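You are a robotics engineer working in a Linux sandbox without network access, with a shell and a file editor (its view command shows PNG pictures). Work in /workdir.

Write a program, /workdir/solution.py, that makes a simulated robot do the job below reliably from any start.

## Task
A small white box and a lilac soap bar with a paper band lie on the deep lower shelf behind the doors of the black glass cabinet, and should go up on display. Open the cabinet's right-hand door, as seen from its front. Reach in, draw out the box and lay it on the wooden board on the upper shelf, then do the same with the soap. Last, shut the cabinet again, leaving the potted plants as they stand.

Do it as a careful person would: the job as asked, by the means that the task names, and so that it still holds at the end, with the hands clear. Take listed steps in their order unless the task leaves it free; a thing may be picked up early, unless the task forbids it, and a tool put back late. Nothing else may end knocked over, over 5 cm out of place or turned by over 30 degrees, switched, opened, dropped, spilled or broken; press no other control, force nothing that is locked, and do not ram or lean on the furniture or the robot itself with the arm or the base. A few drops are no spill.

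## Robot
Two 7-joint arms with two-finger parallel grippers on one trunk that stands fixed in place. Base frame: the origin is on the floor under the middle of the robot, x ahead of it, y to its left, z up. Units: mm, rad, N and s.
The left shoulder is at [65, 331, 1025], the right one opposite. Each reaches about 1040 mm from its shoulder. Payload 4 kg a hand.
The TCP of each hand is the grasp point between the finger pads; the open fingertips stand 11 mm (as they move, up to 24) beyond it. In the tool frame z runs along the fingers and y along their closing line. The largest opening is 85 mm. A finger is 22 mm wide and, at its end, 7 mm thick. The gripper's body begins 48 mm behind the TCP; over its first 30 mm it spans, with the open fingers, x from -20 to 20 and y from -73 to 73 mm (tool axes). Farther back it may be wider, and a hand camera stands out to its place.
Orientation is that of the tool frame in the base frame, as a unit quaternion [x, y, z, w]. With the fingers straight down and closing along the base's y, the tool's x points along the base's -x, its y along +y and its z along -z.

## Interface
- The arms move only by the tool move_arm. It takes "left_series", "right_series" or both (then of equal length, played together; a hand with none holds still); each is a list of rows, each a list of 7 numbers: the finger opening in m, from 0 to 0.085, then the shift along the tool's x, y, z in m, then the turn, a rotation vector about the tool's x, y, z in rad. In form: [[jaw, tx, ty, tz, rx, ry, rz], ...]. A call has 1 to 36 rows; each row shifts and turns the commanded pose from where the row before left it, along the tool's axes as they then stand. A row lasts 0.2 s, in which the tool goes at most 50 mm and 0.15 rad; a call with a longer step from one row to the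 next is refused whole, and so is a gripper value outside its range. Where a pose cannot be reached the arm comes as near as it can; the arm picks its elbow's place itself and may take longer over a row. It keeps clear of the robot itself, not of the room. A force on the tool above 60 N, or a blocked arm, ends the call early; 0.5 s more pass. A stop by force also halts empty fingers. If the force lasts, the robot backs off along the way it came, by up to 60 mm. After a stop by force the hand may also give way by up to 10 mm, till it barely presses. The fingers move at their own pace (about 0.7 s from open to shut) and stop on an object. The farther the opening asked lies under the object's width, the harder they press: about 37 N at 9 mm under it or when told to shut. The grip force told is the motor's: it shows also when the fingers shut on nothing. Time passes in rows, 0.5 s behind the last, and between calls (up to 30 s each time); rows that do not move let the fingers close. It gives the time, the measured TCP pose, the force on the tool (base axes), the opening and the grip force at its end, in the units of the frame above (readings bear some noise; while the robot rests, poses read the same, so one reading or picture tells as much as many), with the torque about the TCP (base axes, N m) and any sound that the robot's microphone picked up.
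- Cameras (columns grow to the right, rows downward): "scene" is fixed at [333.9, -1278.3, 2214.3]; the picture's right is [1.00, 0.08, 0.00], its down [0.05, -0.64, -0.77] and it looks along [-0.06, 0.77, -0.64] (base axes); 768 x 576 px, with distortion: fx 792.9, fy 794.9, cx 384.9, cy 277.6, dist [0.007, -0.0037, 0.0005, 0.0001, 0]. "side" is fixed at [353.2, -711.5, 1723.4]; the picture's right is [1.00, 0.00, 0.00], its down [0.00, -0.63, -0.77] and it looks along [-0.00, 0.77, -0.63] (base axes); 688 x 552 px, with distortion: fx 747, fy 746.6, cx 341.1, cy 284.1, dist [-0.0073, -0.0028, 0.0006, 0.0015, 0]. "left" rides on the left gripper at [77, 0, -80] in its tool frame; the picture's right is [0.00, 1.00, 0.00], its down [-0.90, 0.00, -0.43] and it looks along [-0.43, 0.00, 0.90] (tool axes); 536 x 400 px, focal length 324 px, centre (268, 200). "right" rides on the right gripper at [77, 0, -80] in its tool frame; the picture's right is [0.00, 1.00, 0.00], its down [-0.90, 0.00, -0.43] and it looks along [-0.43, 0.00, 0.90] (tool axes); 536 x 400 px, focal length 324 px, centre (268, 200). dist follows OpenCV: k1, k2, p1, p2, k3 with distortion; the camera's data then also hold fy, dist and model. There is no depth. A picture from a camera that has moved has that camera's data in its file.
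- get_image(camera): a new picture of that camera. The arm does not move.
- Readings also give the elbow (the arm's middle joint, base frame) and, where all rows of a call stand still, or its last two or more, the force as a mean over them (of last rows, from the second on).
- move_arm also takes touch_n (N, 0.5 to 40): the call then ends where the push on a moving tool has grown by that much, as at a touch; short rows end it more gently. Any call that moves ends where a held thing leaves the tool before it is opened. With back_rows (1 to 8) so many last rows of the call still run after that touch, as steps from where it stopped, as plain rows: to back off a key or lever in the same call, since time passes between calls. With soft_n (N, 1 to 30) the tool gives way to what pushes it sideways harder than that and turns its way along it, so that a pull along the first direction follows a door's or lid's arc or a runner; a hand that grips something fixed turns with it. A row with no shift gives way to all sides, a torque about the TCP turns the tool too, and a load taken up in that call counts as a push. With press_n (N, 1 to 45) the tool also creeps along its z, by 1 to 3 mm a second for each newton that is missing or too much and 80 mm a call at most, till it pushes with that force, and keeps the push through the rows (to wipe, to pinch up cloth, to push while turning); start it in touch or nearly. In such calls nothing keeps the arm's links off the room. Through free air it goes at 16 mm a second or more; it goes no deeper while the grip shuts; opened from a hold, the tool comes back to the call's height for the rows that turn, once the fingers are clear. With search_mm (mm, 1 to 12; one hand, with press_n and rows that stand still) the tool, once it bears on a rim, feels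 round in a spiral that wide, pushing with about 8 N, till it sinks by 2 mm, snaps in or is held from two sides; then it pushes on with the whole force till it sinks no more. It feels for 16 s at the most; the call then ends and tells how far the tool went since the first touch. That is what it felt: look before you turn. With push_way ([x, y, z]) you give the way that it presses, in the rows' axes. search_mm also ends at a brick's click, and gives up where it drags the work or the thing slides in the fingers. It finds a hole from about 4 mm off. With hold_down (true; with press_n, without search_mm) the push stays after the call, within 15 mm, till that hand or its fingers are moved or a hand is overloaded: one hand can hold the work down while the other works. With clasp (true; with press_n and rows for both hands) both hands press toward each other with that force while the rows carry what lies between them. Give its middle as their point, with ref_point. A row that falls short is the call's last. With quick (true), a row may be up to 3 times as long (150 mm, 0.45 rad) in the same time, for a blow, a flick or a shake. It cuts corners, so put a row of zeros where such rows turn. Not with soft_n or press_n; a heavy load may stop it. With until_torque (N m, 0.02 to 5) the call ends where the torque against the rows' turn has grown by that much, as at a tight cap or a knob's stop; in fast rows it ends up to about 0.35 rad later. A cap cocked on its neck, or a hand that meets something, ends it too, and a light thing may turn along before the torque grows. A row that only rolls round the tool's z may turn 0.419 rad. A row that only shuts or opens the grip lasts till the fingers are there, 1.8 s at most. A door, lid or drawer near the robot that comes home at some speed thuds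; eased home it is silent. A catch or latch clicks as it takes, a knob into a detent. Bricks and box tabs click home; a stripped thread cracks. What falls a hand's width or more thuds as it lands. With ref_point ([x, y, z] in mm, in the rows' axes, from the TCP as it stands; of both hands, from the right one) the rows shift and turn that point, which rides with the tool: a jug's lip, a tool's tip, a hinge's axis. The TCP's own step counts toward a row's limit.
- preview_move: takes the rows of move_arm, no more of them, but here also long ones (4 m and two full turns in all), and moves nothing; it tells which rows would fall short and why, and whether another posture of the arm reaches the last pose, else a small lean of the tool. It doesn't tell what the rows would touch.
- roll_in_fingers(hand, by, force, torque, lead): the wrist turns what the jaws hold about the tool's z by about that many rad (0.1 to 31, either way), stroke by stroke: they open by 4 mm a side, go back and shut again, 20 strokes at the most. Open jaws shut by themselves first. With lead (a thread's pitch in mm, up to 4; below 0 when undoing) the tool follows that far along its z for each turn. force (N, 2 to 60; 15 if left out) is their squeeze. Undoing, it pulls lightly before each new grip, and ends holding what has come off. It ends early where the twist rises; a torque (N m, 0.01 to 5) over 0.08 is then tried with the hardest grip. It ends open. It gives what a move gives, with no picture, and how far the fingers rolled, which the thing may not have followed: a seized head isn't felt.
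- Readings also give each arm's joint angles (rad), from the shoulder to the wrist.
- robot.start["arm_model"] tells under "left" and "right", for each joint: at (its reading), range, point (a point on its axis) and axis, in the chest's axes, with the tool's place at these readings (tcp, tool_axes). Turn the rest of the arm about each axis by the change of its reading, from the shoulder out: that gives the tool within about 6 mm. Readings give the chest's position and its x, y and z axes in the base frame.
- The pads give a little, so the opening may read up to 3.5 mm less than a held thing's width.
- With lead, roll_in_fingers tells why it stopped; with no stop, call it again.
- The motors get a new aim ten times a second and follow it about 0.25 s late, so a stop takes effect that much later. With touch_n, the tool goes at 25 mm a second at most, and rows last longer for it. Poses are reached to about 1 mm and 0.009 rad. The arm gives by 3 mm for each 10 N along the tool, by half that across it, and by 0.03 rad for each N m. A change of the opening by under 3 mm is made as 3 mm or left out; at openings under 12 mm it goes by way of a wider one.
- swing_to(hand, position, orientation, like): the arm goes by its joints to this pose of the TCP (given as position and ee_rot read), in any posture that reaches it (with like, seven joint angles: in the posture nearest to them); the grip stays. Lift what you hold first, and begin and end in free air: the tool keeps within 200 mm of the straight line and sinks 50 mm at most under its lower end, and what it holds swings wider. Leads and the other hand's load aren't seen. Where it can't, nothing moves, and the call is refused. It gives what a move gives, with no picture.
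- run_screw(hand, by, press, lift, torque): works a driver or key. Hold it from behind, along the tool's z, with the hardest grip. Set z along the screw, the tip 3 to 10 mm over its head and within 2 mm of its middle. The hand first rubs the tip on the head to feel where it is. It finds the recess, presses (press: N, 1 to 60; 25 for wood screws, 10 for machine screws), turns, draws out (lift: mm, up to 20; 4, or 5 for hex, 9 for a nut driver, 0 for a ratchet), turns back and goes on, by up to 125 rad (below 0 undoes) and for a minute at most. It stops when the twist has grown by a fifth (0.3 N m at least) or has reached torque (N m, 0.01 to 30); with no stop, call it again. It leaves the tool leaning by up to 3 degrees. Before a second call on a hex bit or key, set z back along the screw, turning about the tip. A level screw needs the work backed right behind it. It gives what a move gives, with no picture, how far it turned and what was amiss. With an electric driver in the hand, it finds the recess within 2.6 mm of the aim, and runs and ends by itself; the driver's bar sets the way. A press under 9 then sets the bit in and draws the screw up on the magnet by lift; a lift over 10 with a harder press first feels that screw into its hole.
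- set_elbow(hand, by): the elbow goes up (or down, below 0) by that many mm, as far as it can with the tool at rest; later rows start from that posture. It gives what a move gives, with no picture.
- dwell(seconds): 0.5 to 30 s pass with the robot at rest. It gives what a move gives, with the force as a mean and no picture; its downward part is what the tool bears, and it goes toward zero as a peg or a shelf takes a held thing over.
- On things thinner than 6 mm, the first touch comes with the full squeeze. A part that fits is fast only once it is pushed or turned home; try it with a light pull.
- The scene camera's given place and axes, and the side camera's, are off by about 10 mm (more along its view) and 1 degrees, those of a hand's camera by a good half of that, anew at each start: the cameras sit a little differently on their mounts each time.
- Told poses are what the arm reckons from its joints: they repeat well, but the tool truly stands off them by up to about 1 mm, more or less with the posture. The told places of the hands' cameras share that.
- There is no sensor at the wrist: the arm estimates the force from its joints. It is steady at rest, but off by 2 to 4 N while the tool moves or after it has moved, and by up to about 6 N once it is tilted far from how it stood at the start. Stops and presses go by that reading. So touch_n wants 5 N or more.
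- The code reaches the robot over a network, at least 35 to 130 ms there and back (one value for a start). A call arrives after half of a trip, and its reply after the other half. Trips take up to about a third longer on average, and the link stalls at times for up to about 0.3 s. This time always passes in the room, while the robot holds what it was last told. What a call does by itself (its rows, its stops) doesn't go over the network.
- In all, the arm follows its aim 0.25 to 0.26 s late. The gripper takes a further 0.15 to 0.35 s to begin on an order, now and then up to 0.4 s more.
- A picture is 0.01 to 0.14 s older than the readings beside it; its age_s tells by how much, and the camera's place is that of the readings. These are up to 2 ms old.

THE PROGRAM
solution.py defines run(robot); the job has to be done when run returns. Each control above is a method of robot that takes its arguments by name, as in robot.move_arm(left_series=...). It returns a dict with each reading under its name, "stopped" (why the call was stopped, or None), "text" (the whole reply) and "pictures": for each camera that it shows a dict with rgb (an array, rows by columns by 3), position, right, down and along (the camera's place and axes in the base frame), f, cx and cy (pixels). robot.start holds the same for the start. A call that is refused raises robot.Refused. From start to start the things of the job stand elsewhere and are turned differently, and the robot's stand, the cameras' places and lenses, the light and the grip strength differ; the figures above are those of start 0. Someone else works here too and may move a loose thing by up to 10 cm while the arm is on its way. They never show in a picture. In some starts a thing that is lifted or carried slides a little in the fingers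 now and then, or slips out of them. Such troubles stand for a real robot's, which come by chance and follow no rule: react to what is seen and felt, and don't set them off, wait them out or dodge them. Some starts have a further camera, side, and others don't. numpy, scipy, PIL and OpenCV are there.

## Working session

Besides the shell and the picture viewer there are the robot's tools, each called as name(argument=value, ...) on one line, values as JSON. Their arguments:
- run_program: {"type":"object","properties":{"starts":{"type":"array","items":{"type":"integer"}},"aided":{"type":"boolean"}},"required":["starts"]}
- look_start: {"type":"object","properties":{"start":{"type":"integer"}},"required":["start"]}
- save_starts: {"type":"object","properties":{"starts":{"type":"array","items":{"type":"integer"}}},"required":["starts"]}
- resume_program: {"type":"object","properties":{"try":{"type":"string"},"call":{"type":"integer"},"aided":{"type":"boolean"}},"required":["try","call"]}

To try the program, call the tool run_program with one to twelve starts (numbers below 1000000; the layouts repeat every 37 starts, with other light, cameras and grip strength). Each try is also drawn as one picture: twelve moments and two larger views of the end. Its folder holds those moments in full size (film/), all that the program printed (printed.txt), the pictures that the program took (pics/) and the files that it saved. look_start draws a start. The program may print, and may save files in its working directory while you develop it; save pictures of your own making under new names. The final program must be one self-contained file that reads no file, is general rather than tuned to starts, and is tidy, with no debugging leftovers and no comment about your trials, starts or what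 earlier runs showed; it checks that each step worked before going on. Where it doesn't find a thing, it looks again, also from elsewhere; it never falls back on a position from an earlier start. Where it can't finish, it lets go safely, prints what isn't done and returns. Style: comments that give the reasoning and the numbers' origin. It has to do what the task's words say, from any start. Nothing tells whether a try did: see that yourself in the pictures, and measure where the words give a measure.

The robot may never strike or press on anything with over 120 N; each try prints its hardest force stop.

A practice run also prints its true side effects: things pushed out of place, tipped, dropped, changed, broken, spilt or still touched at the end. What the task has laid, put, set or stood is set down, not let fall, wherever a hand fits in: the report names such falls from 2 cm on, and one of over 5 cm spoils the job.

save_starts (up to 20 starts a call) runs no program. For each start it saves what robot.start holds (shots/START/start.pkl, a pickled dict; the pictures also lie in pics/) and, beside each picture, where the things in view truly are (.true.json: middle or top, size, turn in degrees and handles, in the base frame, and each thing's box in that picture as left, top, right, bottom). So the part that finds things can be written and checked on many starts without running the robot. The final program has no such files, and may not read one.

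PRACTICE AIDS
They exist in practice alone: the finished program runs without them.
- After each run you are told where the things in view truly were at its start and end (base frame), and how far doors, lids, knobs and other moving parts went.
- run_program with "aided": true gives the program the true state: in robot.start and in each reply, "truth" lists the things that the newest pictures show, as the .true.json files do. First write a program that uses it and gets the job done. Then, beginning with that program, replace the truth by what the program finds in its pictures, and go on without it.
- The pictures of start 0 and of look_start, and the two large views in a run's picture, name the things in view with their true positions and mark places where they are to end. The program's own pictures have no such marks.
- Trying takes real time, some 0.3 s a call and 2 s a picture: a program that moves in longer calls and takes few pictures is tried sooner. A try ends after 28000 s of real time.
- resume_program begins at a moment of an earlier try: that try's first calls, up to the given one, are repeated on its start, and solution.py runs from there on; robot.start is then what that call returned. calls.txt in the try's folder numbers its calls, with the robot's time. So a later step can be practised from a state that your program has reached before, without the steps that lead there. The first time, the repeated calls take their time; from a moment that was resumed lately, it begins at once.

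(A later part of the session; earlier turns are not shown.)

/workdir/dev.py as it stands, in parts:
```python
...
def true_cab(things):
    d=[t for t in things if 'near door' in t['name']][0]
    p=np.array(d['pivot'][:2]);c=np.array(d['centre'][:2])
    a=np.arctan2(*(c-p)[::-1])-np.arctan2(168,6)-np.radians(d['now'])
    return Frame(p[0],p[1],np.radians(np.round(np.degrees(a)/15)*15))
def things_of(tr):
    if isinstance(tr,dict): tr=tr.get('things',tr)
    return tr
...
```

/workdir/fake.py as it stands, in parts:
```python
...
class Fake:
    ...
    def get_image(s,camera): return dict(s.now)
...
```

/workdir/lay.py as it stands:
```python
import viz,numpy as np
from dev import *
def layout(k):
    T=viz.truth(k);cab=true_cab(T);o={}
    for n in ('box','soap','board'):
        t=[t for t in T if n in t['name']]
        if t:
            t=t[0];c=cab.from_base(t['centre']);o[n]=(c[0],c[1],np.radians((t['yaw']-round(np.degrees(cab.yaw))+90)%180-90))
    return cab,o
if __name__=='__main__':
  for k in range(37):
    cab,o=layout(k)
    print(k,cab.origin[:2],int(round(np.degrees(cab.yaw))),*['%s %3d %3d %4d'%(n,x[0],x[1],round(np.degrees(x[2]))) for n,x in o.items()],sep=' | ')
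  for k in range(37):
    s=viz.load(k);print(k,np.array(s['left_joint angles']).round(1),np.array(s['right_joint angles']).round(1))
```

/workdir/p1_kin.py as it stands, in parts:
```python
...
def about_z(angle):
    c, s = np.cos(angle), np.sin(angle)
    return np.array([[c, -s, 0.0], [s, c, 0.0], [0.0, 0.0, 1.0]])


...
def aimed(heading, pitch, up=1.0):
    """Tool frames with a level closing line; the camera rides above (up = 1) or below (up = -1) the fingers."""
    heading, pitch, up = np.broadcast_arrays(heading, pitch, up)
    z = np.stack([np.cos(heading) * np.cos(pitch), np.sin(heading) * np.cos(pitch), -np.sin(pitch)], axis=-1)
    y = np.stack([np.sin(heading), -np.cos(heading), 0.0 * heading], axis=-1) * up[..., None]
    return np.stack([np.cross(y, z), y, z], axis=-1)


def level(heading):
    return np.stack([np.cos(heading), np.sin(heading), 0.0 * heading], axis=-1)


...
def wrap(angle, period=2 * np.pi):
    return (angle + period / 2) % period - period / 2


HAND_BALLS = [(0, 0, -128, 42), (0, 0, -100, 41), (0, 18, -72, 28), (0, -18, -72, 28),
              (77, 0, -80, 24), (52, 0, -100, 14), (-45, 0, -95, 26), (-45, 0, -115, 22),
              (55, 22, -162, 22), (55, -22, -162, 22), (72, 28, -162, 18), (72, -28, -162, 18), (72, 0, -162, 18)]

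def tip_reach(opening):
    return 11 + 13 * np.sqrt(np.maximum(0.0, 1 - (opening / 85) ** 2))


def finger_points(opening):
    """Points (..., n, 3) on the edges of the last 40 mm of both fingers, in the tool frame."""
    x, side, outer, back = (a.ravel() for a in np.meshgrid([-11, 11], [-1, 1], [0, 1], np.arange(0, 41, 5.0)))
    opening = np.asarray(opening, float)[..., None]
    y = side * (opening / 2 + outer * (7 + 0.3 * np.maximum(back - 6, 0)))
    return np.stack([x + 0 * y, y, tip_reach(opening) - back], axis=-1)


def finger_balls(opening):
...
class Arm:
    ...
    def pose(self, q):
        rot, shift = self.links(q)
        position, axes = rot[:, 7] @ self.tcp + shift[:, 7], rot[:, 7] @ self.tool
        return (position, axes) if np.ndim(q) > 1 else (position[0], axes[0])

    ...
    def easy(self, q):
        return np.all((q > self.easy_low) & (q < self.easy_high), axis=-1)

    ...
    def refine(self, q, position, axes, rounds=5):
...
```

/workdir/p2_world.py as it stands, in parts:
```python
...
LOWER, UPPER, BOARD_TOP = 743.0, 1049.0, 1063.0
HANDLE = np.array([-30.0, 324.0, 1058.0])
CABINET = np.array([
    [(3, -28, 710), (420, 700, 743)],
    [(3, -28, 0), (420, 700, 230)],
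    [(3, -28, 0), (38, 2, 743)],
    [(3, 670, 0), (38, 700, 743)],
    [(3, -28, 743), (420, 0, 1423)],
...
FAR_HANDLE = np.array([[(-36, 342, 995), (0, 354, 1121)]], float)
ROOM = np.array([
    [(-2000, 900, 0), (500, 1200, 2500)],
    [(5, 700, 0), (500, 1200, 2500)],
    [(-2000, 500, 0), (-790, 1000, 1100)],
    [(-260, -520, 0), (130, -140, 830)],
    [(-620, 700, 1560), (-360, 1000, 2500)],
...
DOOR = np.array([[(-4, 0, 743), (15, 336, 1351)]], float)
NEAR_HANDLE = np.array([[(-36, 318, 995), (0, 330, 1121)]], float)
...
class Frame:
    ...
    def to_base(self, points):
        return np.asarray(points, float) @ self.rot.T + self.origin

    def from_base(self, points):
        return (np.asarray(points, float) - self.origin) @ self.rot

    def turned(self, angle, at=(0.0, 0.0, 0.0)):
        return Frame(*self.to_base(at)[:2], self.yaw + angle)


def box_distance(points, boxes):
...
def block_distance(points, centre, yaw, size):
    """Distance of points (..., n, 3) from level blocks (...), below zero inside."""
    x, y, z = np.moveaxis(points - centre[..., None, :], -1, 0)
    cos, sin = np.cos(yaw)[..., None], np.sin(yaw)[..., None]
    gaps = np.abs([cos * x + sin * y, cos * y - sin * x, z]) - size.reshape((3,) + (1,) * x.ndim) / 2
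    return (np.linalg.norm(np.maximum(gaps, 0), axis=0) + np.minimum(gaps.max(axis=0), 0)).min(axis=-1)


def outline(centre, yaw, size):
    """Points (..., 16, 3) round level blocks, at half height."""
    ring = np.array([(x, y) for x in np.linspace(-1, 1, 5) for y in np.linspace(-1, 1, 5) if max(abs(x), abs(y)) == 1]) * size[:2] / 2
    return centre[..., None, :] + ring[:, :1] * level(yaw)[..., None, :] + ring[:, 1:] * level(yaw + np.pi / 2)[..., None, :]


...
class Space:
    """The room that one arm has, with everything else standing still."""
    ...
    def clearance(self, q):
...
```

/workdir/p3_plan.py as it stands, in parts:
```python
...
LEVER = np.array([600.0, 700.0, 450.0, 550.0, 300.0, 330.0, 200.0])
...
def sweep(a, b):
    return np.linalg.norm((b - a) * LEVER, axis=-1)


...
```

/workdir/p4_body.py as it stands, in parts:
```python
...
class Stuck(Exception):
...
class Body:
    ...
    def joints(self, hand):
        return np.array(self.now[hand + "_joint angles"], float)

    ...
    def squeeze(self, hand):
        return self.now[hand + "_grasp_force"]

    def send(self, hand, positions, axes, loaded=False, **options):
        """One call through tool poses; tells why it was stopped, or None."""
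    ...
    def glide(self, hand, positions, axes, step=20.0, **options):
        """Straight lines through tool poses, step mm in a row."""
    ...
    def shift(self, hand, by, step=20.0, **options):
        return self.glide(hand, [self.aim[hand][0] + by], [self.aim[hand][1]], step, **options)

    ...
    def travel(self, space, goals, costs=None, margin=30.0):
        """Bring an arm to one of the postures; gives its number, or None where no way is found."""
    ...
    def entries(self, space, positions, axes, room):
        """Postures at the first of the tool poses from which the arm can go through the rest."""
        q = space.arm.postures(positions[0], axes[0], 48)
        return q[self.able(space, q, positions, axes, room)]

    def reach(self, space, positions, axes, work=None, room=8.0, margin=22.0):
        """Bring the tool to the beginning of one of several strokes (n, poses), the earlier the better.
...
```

```bash
cd /workdir && cat > p6_door.py <<'E'
from p4_body import *

OTHER = {"left": "right", "right": "left"}
BAR_HEADING, BAR_OPENING, BAR_BACK = np.radians(45), 24.0, 45.0


class Cell(Body):
    def __init__(self, robot):
        super().__init__(robot)
        self.cabinet, self.door, self.things, self.held = None, 0.0, {}, None
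        self.way, self.bar_offset, self.at_door = None, np.zeros(3), None

    def balls(self, hand, q=None):
        q = self.joints(hand) if q is None else q
        at, radius = self.arms[hand].balls(q, np.array(HAND_BALLS + finger_balls(self.jaw[hand]), float))
        return at.reshape(-1, 3), np.tile(radius, len(at))

    def space(self, hand, opening=None, door=None, alone=False, touching=False):
        at, radius = self.balls(OTHER[hand])
        other = (at[:9], radius[:9]) if alone else (at, radius)
        leaf = self.cabinet.turned(self.door if door is None else door)
        opening = self.jaw[hand] if opening is None else opening
        solids = [(self.cabinet, np.concatenate([CABINET, FAR_HANDLE, ROOM])), (leaf, DOOR)]
        solids += [thing.solid(self.cabinet) for thing in self.things.values() if thing.centre is not None and thing is not self.held]
        if touching:
            return Space(self.arms[hand], [], other, opening, touchable=solids)
        return Space(self.arms[hand], solids + [(leaf, NEAR_HANDLE)], other, opening, self.held.balls() if self.held else ())

    def make_way(self, hand, balls, doors=()):
        """Move an idle arm out of the room that the other arm and the door will sweep."""
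        arm, here = self.arms[hand], self.joints(hand)
        swept = Space(arm, [(self.cabinet.turned(angle), np.concatenate([DOOR, NEAR_HANDLE])) for angle in doors], balls)
        if swept.clearance(here)[0] > 28:
            return
        goals = here + self.rng.normal(size=(1500, 7)) * self.rng.uniform(30, 400, (1500, 1)) / LEVER
        goals = np.clip(goals, arm.easy_low + 0.1, arm.easy_high - 0.1)
        goals = goals[self.space(hand).clearance(goals) > 30]
        goals = goals[swept.clearance(goals) > 30]
        if self.travel(self.space(hand), goals[np.argsort(sweep(goals, here))[:150]]) is None:
            raise Stuck(f"the {hand} arm finds no place to wait")

    def bar_pose(self, angle, way, back=0.0):
        """Tool poses that hold the handle's bar 11 mm inside the foremost corner of the pads."""
        pitch, up, rate = np.transpose(way)
        leaf, heading = self.cabinet.turned(angle), np.clip(BAR_HEADING + rate * angle, -1.0, 1.0)
        corner = 24 * np.cos(pitch) + 11 * np.sin(pitch)
        place = HANDLE + self.bar_offset - level(heading) * (corner - 11 + back)[..., None] + np.multiply.outer(15 * np.sin(pitch) + 12, [0, 0, 1])
        return leaf.to_base(place), leaf.rot @ aimed(heading, pitch, up)

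    def door_ways(self, widest, let_go):
        """Ways (pitch, camera side, turn in the fingers) that swing the door farthest, with their postures."""
        arm, grips = self.arms["right"], []
        for pitch in np.radians([0, 20, 35, 45, 55]):
            for up in (1, -1):
                grips += [np.r_[q, pitch, up, 0] for q in arm.postures(*self.bar_pose(0, (pitch, up, 0), BAR_BACK), 36)]
        grips = np.reshape(grips, (-1, 10))
        grips = grips[arm.easy(grips[:, :7]) & (self.space("right", BAR_OPENING, 0, alone=True).clearance(grips[:, :7]) > 15)]
        if not len(grips):
            raise Stuck("the handle is out of reach")
        grips = grips[self.rng.integers(len(grips), size=2500)]
        paths, ways, best = grips[:, None, :7], grips[:, 7:], None
        ways[:, 2] = self.rng.uniform(-1.8, 0.2, len(ways))
        for angle in np.arange(0, widest + 0.01, np.radians(5)):
            space = self.space("right", 8.0, angle, alone=True, touching=True)
            q, good = arm.refine(paths[:, -1], *self.bar_pose(angle, ways), 8)
            good &= arm.easy(q) & (space.clearance(q) > (20 if angle > 0.2 else 5))
            paths, ways = np.concatenate([paths, q[:, None]], axis=1)[good], ways[good]
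            if len(ways) < 4:
                break
            free = np.ones(len(ways), bool)
            if let_go:
                q, free = arm.refine(paths[:, -1], *self.bar_pose(angle, ways, BAR_BACK), 8)
                free &= arm.easy(q) & (space.clearance(q) > 20)
            if free.sum() >= 4:
                best = angle, paths[free], ways[free]
        if best is None:
            raise Stuck("the door can't be swung from here")
        return best

    def ease(self, axes):
        """Shift the grip point so that the force along these axes of the door dies down."""
        force = self.force("right") @ self.cabinet.turned(self.door).rot * axes
        self.bar_offset = self.bar_offset + 0.15 * (force - np.clip(force, -3, 3))

    def take_handle(self):
        self.grip("right", BAR_OPENING)
        self.glide("right", *zip(self.bar_pose(self.door, self.way)), 5, touch_n=8)
        if not 5 < self.grip("right", 0) < 12:
            self.grip("right", BAR_OPENING)
            self.glide("right", *zip(self.bar_pose(self.door, self.way, BAR_BACK)))
            return False
        print("handle", self.width("right"), self.force("right"))  #DEV
        self.ease([1, 1, 1] if self.door == 0 else [0, 1, 1])
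        self.at_door = "holding"
        return True

    def leave_handle(self):
        self.grip("right", BAR_OPENING)
        self.glide("right", *zip(self.bar_pose(self.door, self.way, BAR_BACK)), 15)
        self.at_door = self.joints("right")

    def swing_door(self, angle, step=3.0, **options):
        angles = np.linspace(self.door, angle, int(np.degrees(abs(angle - self.door)) / step) + 2)[1:]
        for part in np.array_split(angles, (len(angles) + 7) // 8):
            stopped = self.send("right", *map(np.array, zip(*(self.bar_pose(a, self.way) for a in part))), loaded=True, **options)
            self.door = part[-1]
            print("door %.1f" % np.degrees(self.door), (self.force("right") @ self.cabinet.turned(self.door).rot).round(1), self.width("right"), self.bar_offset.round(1), {k: v for k, v in self.now.items() if "sound" in k or "hear" in k})  #DEV
            if stopped or self.width("right") < 4:
                return False
            self.ease([0, 1, 1])
        return True

    def open_door(self, let_go):
        widest, paths, ways = self.door_ways(np.radians(100 if let_go else 90), let_go)
        costs = 300 * np.abs(ways[:, 2])
        likely = np.argmin(costs + sweep(paths[:, 0], self.joints("right")))
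        near = sweep(paths[:, 0], paths[likely, 0]) + 300 * np.abs(ways[:, 2] - ways[likely, 2]) < 250
        paths, ways, costs = paths[near], ways[near], costs[near]
        self.make_way("left", self.balls("right", paths[::len(paths) // 3 + 1, ::3].reshape(-1, 7)), np.linspace(0.2, widest, 7))
        self.jaw["right"] = BAR_OPENING
        k = self.travel(self.space("right"), paths[:, 0], costs)
        if k is None:
            raise Stuck("no way to the handle")
        self.way = ways[k]
        print("way", np.degrees(widest), self.way)  #DEV
        self.sight_handle()
        if not self.take_handle():
            raise Stuck("the handle was missed")
        if not (self.swing_door(np.radians(4), 1.0) and self.swing_door(widest)):
            raise Stuck("the door did not open")
        if let_go:
            self.leave_handle()

    def shut_door(self):
        sweeps_through = self.balls("right", self.joints("right") if isinstance(self.at_door, str) else self.at_door)
        self.make_way("left", sweeps_through, np.linspace(0, self.door, 8))
        if not isinstance(self.at_door, str):
            self.jaw["right"] = BAR_OPENING
            if self.travel(self.space("right"), self.at_door[None]) is None or not self.take_handle():
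                raise Stuck("the handle was missed")
        if not self.swing_door(np.radians(3)):
            raise Stuck("the door did not swing back")
        self.swing_door(np.radians(-1), 0.5, touch_n=10)
        self.door = 0.0
        self.leave_handle()
E
cat > p7_shelf.py <<'E'
from p6_door import *

PITCH = np.radians(35)
GRIP_HEIGHT = 25.5


class Thing:
    def __init__(self, name, size, squeeze=0.0):
        self.name, self.size, self.squeeze = name, np.array(size, float), squeeze
        self.centre, self.yaw, self.in_hand = None, 0.0, None

    @property
    def foot(self):
        return self.centre[2] - self.size[2] / 2

    def solid(self, cabinet):
        half = self.size / 2
        return cabinet.turned(self.yaw, self.centre), np.array([[-half, half]]) + [0, 0, self.centre[2]]

    def distance(self, points):
        return block_distance(points, self.centre, np.asarray(self.yaw), self.size)

    def balls(self):
        """Balls, in the tool frame, that cover the thing as it is held."""
        offset, skew = self.in_hand
        ring = outline(offset, np.asarray(skew), self.size - 20)
        return np.c_[ring @ aimed(0.0, PITCH), np.full(len(ring), 15.0)]


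def on_tool(points, positions, axes):
    return points @ np.swapaxes(axes, -1, -2) + positions[..., None, :]


def backed(position, axes, distance):
    return position - axes[..., 2] * distance


class Draws(dict):
    """Random choices, thinned out together."""

    __getattr__, __setattr__ = dict.__getitem__, dict.__setitem__

    def keep(self, which):
        return Draws({name: values[which] for name, values in self.items()})


class Shelf(Cell):
    def __init__(self, robot):
        super().__init__(robot)
        self.box, self.soap = Thing("box", (100, 40, 26), 9.0), Thing("soap", (75, 50, 26), 22.0)
        self.board = Thing("board", (220, 140, 14))
        self.things = {thing.name: thing for thing in (self.box, self.soap, self.board)}

    def hand_room(self, hand, positions, axes, opening=60.0):
        """Quick test of tool poses (n, poses) in the cabinet's frame: the room left for hand and wrist."""
        balls = np.array(HAND_BALLS + finger_balls(opening)[5::7] + finger_balls(opening)[6::7] + WRIST_BALLS, float)
        at = on_tool(balls[:, :3], positions, axes)
        fixed = np.concatenate([CABINET[4:], FAR_HANDLE])
        room = np.minimum(box_distance(at, fixed), box_distance(at @ about_z(self.door), DOOR)) - balls[:, 3]
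        span = np.linalg.norm(at[..., -1, :] - self.cabinet.from_base(self.arms[hand].shoulder), axis=-1)
        return np.minimum(room.min(axis=-1), np.minimum(732 - span, span - 330)).min(axis=-1)

    def free_room(self, thing, points):
        """Room between points (..., n, 3) and the cabinet's walls, the plants and the other loose thing."""
        room = box_distance(points, CABINET[4:]).min(axis=-1)
        for other in (self.box, self.soap):
            if other is not thing and other.centre is not None:
                room = np.minimum(room, other.distance(points))
        return room

    def grasps(self, hand, thing, d, most_skew):
        count = len(d.cost)
        d.heading = self.rng.uniform(-1.1, 0.8, count)
        d.across = (self.rng.random(count) < 0.35) & (thing.size[0] < 78)
        d.skew = wrap(d.yaw - d.heading + d.across * np.pi / 2, np.pi)
        d.along = self.rng.uniform(-0.3, -0.08, count) * np.where(d.across, thing.size[1], thing.size[0])
        d.opening = np.minimum(np.where(d.across, thing.size[0], thing.size[1]) + self.rng.uniform(12, 45, count), 85.0)
        d = d.keep(np.flatnonzero(np.abs(d.skew) < most_skew)[:4000])
        axes = aimed(d.heading, PITCH)
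        at = d.centre + level(d.heading + d.skew) * d.along[:, None] + [0, 0, GRIP_HEIGHT - thing.size[2] / 2]
        fingers = on_tool(finger_points(d.opening), at, axes)
        own, others = block_distance(fingers, d.centre, d.yaw, thing.size), self.free_room(thing, fingers)
        d.grasp_at = np.stack([backed(at, axes, back) for back in (60, 30, 0)], axis=1)
        d.grasp_axes = np.stack([axes] * 3, axis=1)
        d.cost = d.cost + 900 * d.skew ** 2 + 0.06 * (d.along + 10) ** 2 + 150 / np.clip(own, 1, 12) + 150 / np.clip(others, 1, 12)
        d = d.keep((own > 3.5) & (others > 3.0))
        return self.fitting(hand, d, d.grasp_at, d.grasp_axes, 70.0)

    def fitting(self, hand, d, positions, axes, opening):
        room = self.hand_room(hand, positions, axes, opening)
        d.cost = d.cost + 400 / np.clip(room, 1, 30)
        return d.keep(room > 9)

    def drags(self, hand, thing, d):
        count = len(d.cost)
        share = np.linspace(0, 1, 6)[:, None]
        centres = thing.centre + share * (d.dragged_to - thing.centre)[:, None]
        heading = self.rng.uniform(-0.9, 0.7, (count, 1)) + self.rng.normal(0, 0.2, (count, 1)) * share.T
        pitch = self.rng.choice([PITCH, 0.7 * PITCH], (count, 1))
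        axes = aimed(heading, pitch)
        press = self.rng.uniform(-0.25, 0.25, (count, 1, 1)) * thing.size[0] * level(thing.yaw)
        at = centres + press + [0, 0, thing.size[2] / 2 - 2.0] - axes @ [-11.0, 0, tip_reach(0.0)]
        rest = self.free_room(thing, outline(thing.centre, np.asarray(thing.yaw), thing.size))
        room = self.free_room(thing, outline(centres[:, 1:], np.full((count, 5), thing.yaw), thing.size)).min(axis=1)
        d.drag_at = np.concatenate([backed(at[:, :1], axes[:, :1], 45), at[:, :1] + [0, 0, 8], at, at[:, -1:] + [0, 0, 14]], axis=1)
        d.drag_axes = axes[:, [0, 0, 0, 1, 2, 3, 4, 5, 5]]
        d.cost = d.cost + 110 + 0.25 * np.linalg.norm(d.dragged_to - thing.centre, axis=1) + 100 / np.clip(room, 2, 15) + 0.5 * np.linalg.norm(press[:, 0], axis=1)
        d = d.keep(room > min(4.0, rest - 1))
        return self.fitting(hand, d, d.drag_at[:, ::2], d.drag_axes[:, ::2], 0.0)

    def turned_by_push(self, thing, d, share):
        """Middles and turns of a thing whose one end is pushed sideways, so that it wheels round its other end."""
        pivot = -0.59 * thing.size[0] * d.end[:, None, None]
        yaw = thing.yaw + d.angle[:, None] * share
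        return d.dragged_to[:, None] + pivot * (level(np.asarray(thing.yaw)) - level(yaw)), yaw

    def pushes(self, hand, thing, d):
        count = len(d.cost)
        centres, yaw = self.turned_by_push(thing, d, np.array([0, 0, 0.25, 0.5, 0.75, 1, 1]))
        inward = yaw + (np.sign(d.angle) * d.end)[:, None] * np.pi / 2
        heading = self.rng.uniform(-0.9, 0.7, (count, 1)) + 0 * yaw
        axes, slant = aimed(heading, PITCH), wrap(inward - heading)
        off = thing.size[1] / 2 + 7 * np.abs(np.sin(slant)) + [12, 0, 0, 0, 0, 0, 6]
        edge = centres + level(yaw) * (d.end * (thing.size[0] / 2 - 12))[:, None, None] - level(inward) * off[..., None]
        at = edge - level(heading) * (axes @ [11.0, 0, tip_reach(0.0)] * level(heading)).sum(axis=-1, keepdims=True)
        at[..., 2] = thing.foot + GRIP_HEIGHT + 0.5
        fingers = on_tool(finger_points(0.0), at, axes)
        room = np.minimum(self.free_room(thing, fingers).min(axis=1), self.free_room(thing, outline(centres[:, 2:6], yaw[:, 2:6], thing.size)).min(axis=1))
        d.push_at = np.concatenate([backed(at[:, :1], axes[:, :1], 55), at, backed(at[:, -1:], axes[:, -1:], 50)], axis=1)
        d.push_axes = axes[:, [0, 0, 1, 2, 3, 4, 5, 6, 6]]
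        d.cost = d.cost + 140 + 60 * np.abs(d.angle) + 150 / np.clip(room, 1, 15) + 20 * np.abs(slant).max(axis=1)
        d = d.keep((room > 3) & (np.abs(slant).max(axis=1) < 1.2) & (block_distance(fingers, centres, yaw, thing.size).min(axis=1) > -2))
        return self.fitting(hand, d, d.push_at[:, ::2], d.push_axes[:, ::2], 0.0)

    def in_base(self, positions, axes):
        return self.cabinet.to_base(positions), self.cabinet.rot @ axes

    def next_stroke(self, hand, thing, most_skew):
        """The cheapest chain of drag, push and grasp that the arm can do; gives its first step."""
        found = []
        for drag, push in ((False, False), (True, False), (False, True), (True, True)):
            count = 20000 if drag or push else 8000
            if found and min(f[0] for f in found) < 70 + 130 * drag + 170 * push:
                continue
            d = Draws(cost=np.zeros(count), dragged_to=np.tile(thing.centre, (count, 1)), end=self.rng.choice([-1.0, 1.0], count))
            if drag:
                spot = self.rng.uniform((110 if thing.foot < UPPER - 5 else 150, 60), (300, 260), (count, 2))
                d.dragged_to[:, :2] += (spot - thing.centre[:2]) * np.sqrt(self.rng.uniform(0.02, 1, (count, 1)))
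            d.angle = push * self.rng.uniform(0.15, 1.0, count) * self.rng.choice([-1, 1], count)
            d.centre, d.yaw = (values[:, 0] for values in self.turned_by_push(thing, d, np.ones(1)))
            d = self.grasps(hand, thing, d, most_skew if not (drag or push) else 0.6 * most_skew)
            if drag or push:
                d = d.keep(np.tile(np.argsort(d.cost), 6)[:2500])
            d = self.pushes(hand, thing, d) if push else d
            d = self.drags(hand, thing, d) if drag else d
            kinds = ["drag"] * drag + ["push"] * push + ["grasp"]
            for k in np.argsort(d.cost)[:25]:
                strokes = [self.in_base(d[kind + "_at"][k], d[kind + "_axes"][k]) for kind in kinds]
                spaces = [self.space(hand, d.opening[k] if kind == "grasp" else 0.0, touching=True) for kind in kinds]
                if all(len(self.entries(space, *stroke, 6.0)) > 1 for space, stroke in zip(spaces, strokes)):
                    found.append((d.cost[k], kinds, strokes[0], d.keep(k)))
                    break
        print("  plans", [(round(f[0]), f[1]) for f in found])  #DEV
        if not found:
            return None, None, None
        _, kinds, stroke, draw = min(found, key=lambda f: f[0])
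        print("  chosen", kinds, "to", draw.dragged_to.round(), "angle %.0f heading %.0f skew %.0f along %.0f open %.0f" % (np.degrees(draw.angle), np.degrees(draw.heading), np.degrees(draw.skew), draw.along, draw.opening), "across" * int(draw.across))  #DEV
        return kinds[0], stroke, draw

    def go_near(self, hand, spot, spread, pitch=PITCH):
        """Bring the tool to a place (u, v, z) in the cabinet's frame, give or take a spread, pointing in."""
        d = Draws(off=self.rng.uniform(-1, 1, (400, 4)))
        d.at, d.axes = (spot + d.off[:, :3] * spread)[:, None], aimed(0.6 * d.off[:, 3:], pitch)
        d.cost = 8 * (d.off ** 2).sum(axis=1) + 20 * np.abs(d.off[:, 3] * 0.6 - self.heading(hand))
        d = self.fitting(hand, d, d.at, d.axes, self.jaw[hand])
        d = d.keep(np.argsort(d.cost)[:40][::-1][::3][::-1])
        if not len(d.cost) or self.reach(self.space(hand), *self.in_base(d.at, d.axes), room=10.0) is None:
            raise Stuck("the hand finds no way into the cabinet")

    def heading(self, hand):
        along = self.pose(hand)[1][:, 2] @ self.cabinet.rot
        return np.arctan2(along[1], along[0])

    def survey(self, hand, upper):
        if upper:
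            self.go_near(hand, (-30, 180, 1175), (30, 40, 15), np.radians(25))
        else:
            self.go_near(hand, (100, 170, 870), (30, 30, 15), np.radians(27))
        self.look(hand)

    def clamp(self, hand, thing, width):
        """Shut the fingers step by step till they squeeze as hard as the thing needs."""
        self.grip(hand, width + 1.0)
        while self.squeeze(hand) < thing.squeeze - 3 and self.jaw[hand] > width - 9:
            self.grip(hand, self.jaw[hand] - max(3.2, (thing.squeeze - self.squeeze(hand)) / 3.3 + 1))
        print("  clamp", self.jaw[hand], self.width(hand), self.squeeze(hand))  #DEV
        return self.holds(hand, width)

    def holds(self, hand, width):
        return self.squeeze(hand) > 3 and width - 4 < self.width(hand) < width + 8

    def pick(self, hand, thing):
        for attempt in range(12):
            if thing.centre is None:
                self.seek(hand, thing)
            kind, stroke, draw = self.next_stroke(hand, thing, np.radians(14 + attempt))
            if kind is None:
                continue
            self.jaw[hand] = draw.opening if kind == "grasp" else 0.0
            seen = thing.centre, thing.yaw
            if self.reach(self.space(hand), stroke[0][None], stroke[1][None], self.space(hand, touching=True), 6.0) is None:
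                continue
            self.grip(hand, self.jaw[hand])
            self.look(hand)
            if thing.centre is None or np.linalg.norm(thing.centre - seen[0]) > 6 or abs(wrap(thing.yaw - seen[1], np.pi)) > 0.08:
                continue
            positions, axes = stroke[0] + self.cabinet.rot @ (thing.centre - seen[0]), stroke[1]
            if kind != "grasp":
                stopped = self.glide(hand, positions[1:2], axes[1:2], 8, touch_n=7) or self.glide(hand, positions[2:], axes[2:], 8)
                self.shift(hand, -self.aim[hand][1][:, 2] * (45 if kind == "drag" or stopped else 1))
                self.look(hand)
                print("  after", kind, thing.centre, np.degrees(thing.yaw), "meant", draw.dragged_to if kind == "drag" else (draw.centre, np.degrees(draw.yaw)))  #DEV
                continue
            width = thing.size[0 if draw.across else 1]
            if not self.glide(hand, positions[2:], axes[2:], 8, touch_n=7) and self.clamp(hand, thing, width):
                skew = wrap(thing.yaw - draw.heading + draw.across * np.pi / 2, np.pi) * 0.5 - draw.across * np.pi / 2
                thing.in_hand = np.array([-draw.along, 0, thing.size[2] / 2 - GRIP_HEIGHT]), skew
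                if not self.shift(hand, [0, 0, 22], 8) and self.holds(hand, width):
                    self.held, thing.held_width = thing, width
                    return
            self.grip(hand, draw.opening)
            self.glide(hand, positions[:1], axes[:1])
            self.look(hand)
        raise Stuck(f"the {thing.name} could not be gripped")

    def spots(self, hand, thing, in_hand, opening):
        """Ways to lay a held thing wholly on the board."""
        board, count = self.board, 3000
        d = Draws(heading=self.rng.uniform(-1.0, 0.6, count), cost=np.zeros(count))
        d.centre = board.centre + np.c_[self.rng.uniform(-1, 1, (count, 2)) * (board.size[:2] / 2 - 25), np.zeros(count)] @ about_z(board.yaw).T
        d.centre[:, 2], d.yaw = BOARD_TOP + thing.size[2] / 2, d.heading + in_hand[1]
        ring = outline(d.centre, d.yaw, thing.size)
        inset = (board.size[:2] / 2 - np.abs((ring - board.centre) @ about_z(board.yaw))[..., :2]).min(axis=(1, 2))
        axes = aimed(d.heading, PITCH)
        at = d.centre - level(d.heading) * in_hand[0][0] - [0, 0, in_hand[0][2]]
        way_in = np.concatenate([ring, ring - 50 * level(d.heading)[:, None], on_tool(finger_points(opening), at, axes)], axis=1)
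        room = self.free_room(thing, way_in)
        d.at = np.stack([at + [0, 0, 20] - 30 * level(d.heading), at + [0, 0, 16], at, backed(at, axes, 55)], axis=1)
        d.axes = np.stack([axes] * 4, axis=1)
        d.cost = 250 / np.clip(inset + 2, 1, 18) + 150 / np.clip(room, 1, 18) + 0.5 * np.maximum(130 - d.centre[:, 0], 0)
        d = d.keep((inset > 2) & (room > 4) & (d.centre[:, 0] > 100))
        return self.fitting(hand, d, d.at, d.axes, opening)

    def lay(self, hand, thing):
        opening = min(85.0, thing.held_width + 16)
        for _ in range(4):
            d = self.spots(hand, thing, thing.in_hand, opening)
            if thing is self.box:
                later = self.spots(hand, self.soap, (np.array([12.0, 0, -12.5]), 0.0), 66.0)
                later = later.keep(np.argsort(later.cost)[:150])
                spare = block_distance(np.stack([later.centre, later.centre - 50 * level(later.heading)], axis=1), d.centre[:, None], d.yaw[:, None], thing.size)
                d.cost = d.cost + (later.cost + 4 * np.maximum(58 - spare, 0)).min(axis=1, initial=999)
            d = d.keep(np.argsort(d.cost)[:36:3])
            positions, axes = self.in_base(d.at, d.axes)
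            k = self.reach(self.space(hand), positions, axes, self.space(hand, opening, touching=True), 6.0, 18.0) if len(d.cost) else None
            if k is None:
                continue
            seen = self.board.centre, self.board.yaw
            self.look(hand)
            if np.linalg.norm(self.board.centre - seen[0]) > 8 or abs(wrap(self.board.yaw - seen[1], np.pi)) > 0.08:
                continue
            print("  lay at", d.centre[k].round(), np.degrees(d.yaw[k]).round(), "cost", d.cost[k].round())  #DEV
            self.glide(hand, positions[k, 1:2], axes[k, 1:2], 12)
            self.shift(hand, [0, 0, -17.5], 4, touch_n=6)
            print("  down", self.force(hand), self.cabinet.from_base(self.pose(hand)[0]))  #DEV
            self.grip(hand, opening)
            self.held, thing.centre, thing.yaw = None, d.centre[k], d.yaw[k]
            self.glide(hand, positions[k, 3:], axes[k, 3:], 12)
            self.look(hand)
            return
        raise Stuck(f"no place on the board for the {thing.name}")

    def carry_up(self, hand, thing):
        ahead = thing.in_hand[0][0] + thing.size[0] / 2
        edge = min(80.0, outline(self.board.centre, np.asarray(self.board.yaw), self.board.size)[:, 0].min())
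        self.go_near(hand, (edge - ahead - 25, 170, LOWER + 65), (6, 50, 8))
        self.go_near(hand, (edge - ahead - 25, 170, 1150), (6, 50, 15))
        self.look(hand)

    def better_hand(self):
        d = Draws(cost=np.zeros(300))
        d.at = self.rng.uniform((200, 80, 769), (330, 240, 769), (300, 3))[:, None]
        d.at[::2, 0, 2] = BOARD_TOP + 40
        d.axes = aimed(self.rng.uniform(-0.9, 0.7, (300, 1)), PITCH)
        counts = {}
        for hand, arm in self.arms.items():
            space = self.space(hand, 60.0, np.radians(85), alone=True, touching=True)
            postures = [arm.postures(at[0], axes[0], 12) for at, axes in zip(*self.in_base(d.at, d.axes))]
            counts[hand] = sum(np.any(arm.easy(q) & (space.clearance(q) > 8)) for q in postures)
        print("coverage", counts)  #DEV
        return "right" if counts["right"] > 1.15 * counts["left"] else "left"

    def job(self):
        hand = self.better_hand()
        self.open_door(let_go=hand == "right")
        self.survey(hand, upper=True)
        for thing in (self.box, self.soap):
            self.survey(hand, upper=False)
            self.pick(hand, thing)
            print("picked", thing.name, self.now["t"])  #DEV
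            self.carry_up(hand, thing)
            self.lay(hand, thing)
            print("laid", thing.name, thing.centre, np.degrees(thing.yaw), self.now["t"])  #DEV
        self.shut_door()
E
python3 - <<'E'
s=open('/workdir/p1_kin.py').read()
s=s.replace('''

def tip_reach''','''WRIST_BALLS = [(0, 0, -169, 42), (0, 0, -203, 41), (0, 0, -237, 43), (0, 0, -271, 45), (0, 0, -309.5, 54)]


def tip_reach''')
open('/workdir/p1_kin.py','w').write(s)
E
cat > aided.py <<'E'
import pickle,time
from p7_shelf import *
from dev import true_cab,things_of
class Aided(Shelf):
    def __init__(s,robot):
        super().__init__(robot);s.cabinet=true_cab(things_of(robot.start['truth']));s.shots=[]
    def shot(s,hand,tag):
        r=s.robot.get_image(camera=hand)
        s.shots.append(dict(tag=tag,hand=hand,pic=r['pictures'][hand],truth=things_of(r['truth']),pose=s.pose(hand),width=s.width(hand),held=s.held and (s.held.name,s.held.in_hand),door=s.door,cab=(*s.cabinet.origin[:2],s.cabinet.yaw),q={h:s.joints(h) for h in s.arms}))
        return things_of(r['truth'])
    def sight_handle(s): s.shot('right','handle')
    def look(s,hand):
        for t in s.shot(hand,'look'):
            n=t['name'].split()[-1]
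            if n in s.things and s.things[n] is not s.held:
                c=s.cabinet.from_base(t['centre']);th=s.things[n]
                foot=min((LOWER,UPPER,BOARD_TOP),key=lambda z:abs(z-c[2]+th.size[2]/2));c[2]=foot+th.size[2]/2
                th.centre,th.yaw=c,wrap(np.radians(t['yaw'])-s.cabinet.yaw,np.pi)
    def seek(s,hand,thing): s.survey(hand,False)
E
cat > solution.py <<'E'
import sys,pickle,time;sys.path.insert(0,'/workdir')
from aided import *
def run(robot):
    c=Aided(robot)
    try: c.job()
    finally:
        pickle.dump(c.log,open('log.pkl','wb'));pickle.dump(c.shots,open('shots.pkl','wb'))
E
cat >> fake.py <<'E'

import lay
from aided import *
class FakeAided(Aided):
    """things follow the plan ideally"""
    def __init__(s,robot,k):
        super().__init__(robot);s.true={}
        for n,x in lay.layout(k)[1].items(): s.true[n]=[np.array([x[0],x[1],1056. if n=='board' else 756.]),x[2]]
        s.pending=None
    def sight_handle(s): pass
    def look(s,hand):
        if s.pending and len(s.log)>s.pending[3]+0 and s.pending[4]==1:
            n,c,y=s.pending[:3];s.true[n]=[c,y];s.pending=None
        elif s.pending: s.pending[4]+=1;s.pending[3]=len(s.log)
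        for n,(c,y) in s.true.items():
            t=s.things[n]
            if t is s.held or (t.centre is not None and n!='board' and t.centre[2]>1000): continue
            t.centre,t.yaw=c.copy(),y
    def next_stroke(s,hand,thing,skew):
        t=time.time();kind,stroke,d=super().next_stroke(hand,thing,skew);s.plan_time=getattr(s,'plan_time',0)+time.time()-t
        s.pending=None
        if kind=='drag': s.pending=[thing.name,d.dragged_to.copy(),thing.yaw,0,0]
        if kind=='push': s.pending=[thing.name,d.centre.copy(),d.yaw,0,0]
        s.kinds=getattr(s,'kinds','')+(kind or '?')[0]
        return kind,stroke,d
    def grip(s,hand,opening):
        super().grip(hand,opening)
        if opening==0 and hand=='right' and s.way is not None and s.cabinet.from_base(s.pose(hand)[0])[0]<0: s.now['right_width']=8.
        return s.width(hand)
    def width(s,hand):
        if getattr(s,'way',None) is not None and hand=='right' and s.jaw[hand]==0 and s.cabinet.from_base(s.pose(hand)[0])[0]<10: return 8.
        return super().width(hand)
    def clamp(s,hand,thing,width): s.grip(hand,width);return True
    def holds(s,hand,width): return True
E
cat > t_fake.py <<'E'
import sys,fake,time,io,contextlib,traceback
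ks=[int(k) for k in sys.argv[1:] if k!='-v'] or range(37)
for k in ks:
    r=fake.Fake(k);c=fake.FakeAided(r,k);t=time.time();buf=io.StringIO();res='ok'
    try:
        with contextlib.redirect_stdout(sys.stdout if '-v' in sys.argv else buf): c.job()
    except fake.Stuck as e: res='STUCK '+str(e)
    except Exception: res=traceback.format_exc()
    o=buf.getvalue();open(f'tmp/fake{k}.txt','w').write(o)
    print(k,res,'sim %.0f'%r.now['t'],'calls',r.calls,'cpu %.0f'%(time.time()-t),'plan %.0f'%getattr(c,'plan_time',0),getattr(c,'kinds',''),'elbows',o.count('elbow'),'paths',o.count('  path'),'miss',o.count('rows'),[l for l in o.split('\n') if l.startswith(('cover','way'))],flush=True)
E
export OMP_NUM_THREADS=1 OPENBLAS_NUM_THREADS=1; python3 t_fake.py -v 5 | cut -c1-170
```

```text
coverage {'left': np.int64(167), 'right': np.int64(52)}
5 STUCK no way to the handle sim 0 calls 0 cpu 18 plan 0  elbows 0 paths 0 miss 0 []
```

```bash
cd /workdir && ls && wc -l *.py
```

```text
__pycache__
aided.py
dev.py
fake.py
feas.py
feas2.py
fitpol.py
fitpol2.py
kin.py
kin0.py
lay.py
log.pkl
mont.py
ortho.py
p1_kin.py
p2_world.py
p3_plan.py
p4_body.py
p6_door.py
p7_shelf.py
pics
runs
shots
solution.py
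start0
t_door.py
t_fake.py
t_map.py
t_plan.py
tab.py
tab.txt
tmp
v1.py
v2.py
v3.py
v4.py
viz.py
   19 aided.py
   42 dev.py
   70 fake.py
   31 feas.py
   18 feas2.py
   11 fitpol.py
    9 fitpol2.py
   34 kin.py
   19 kin0.py
   15 lay.py
   15 mont.py
   21 ortho.py
  201 p1_kin.py
  114 p2_world.py
  119 p3_plan.py
  153 p4_body.py
  145 p6_door.py
  314 p7_shelf.py
    7 solution.py
   40 t_door.py
   10 t_fake.py
   18 t_map.py
   21 t_plan.py
   11 tab.py
   11 v1.py
   17 v2.py
   16 v3.py
    7 v4.py
   39 viz.py
 1547 total
```

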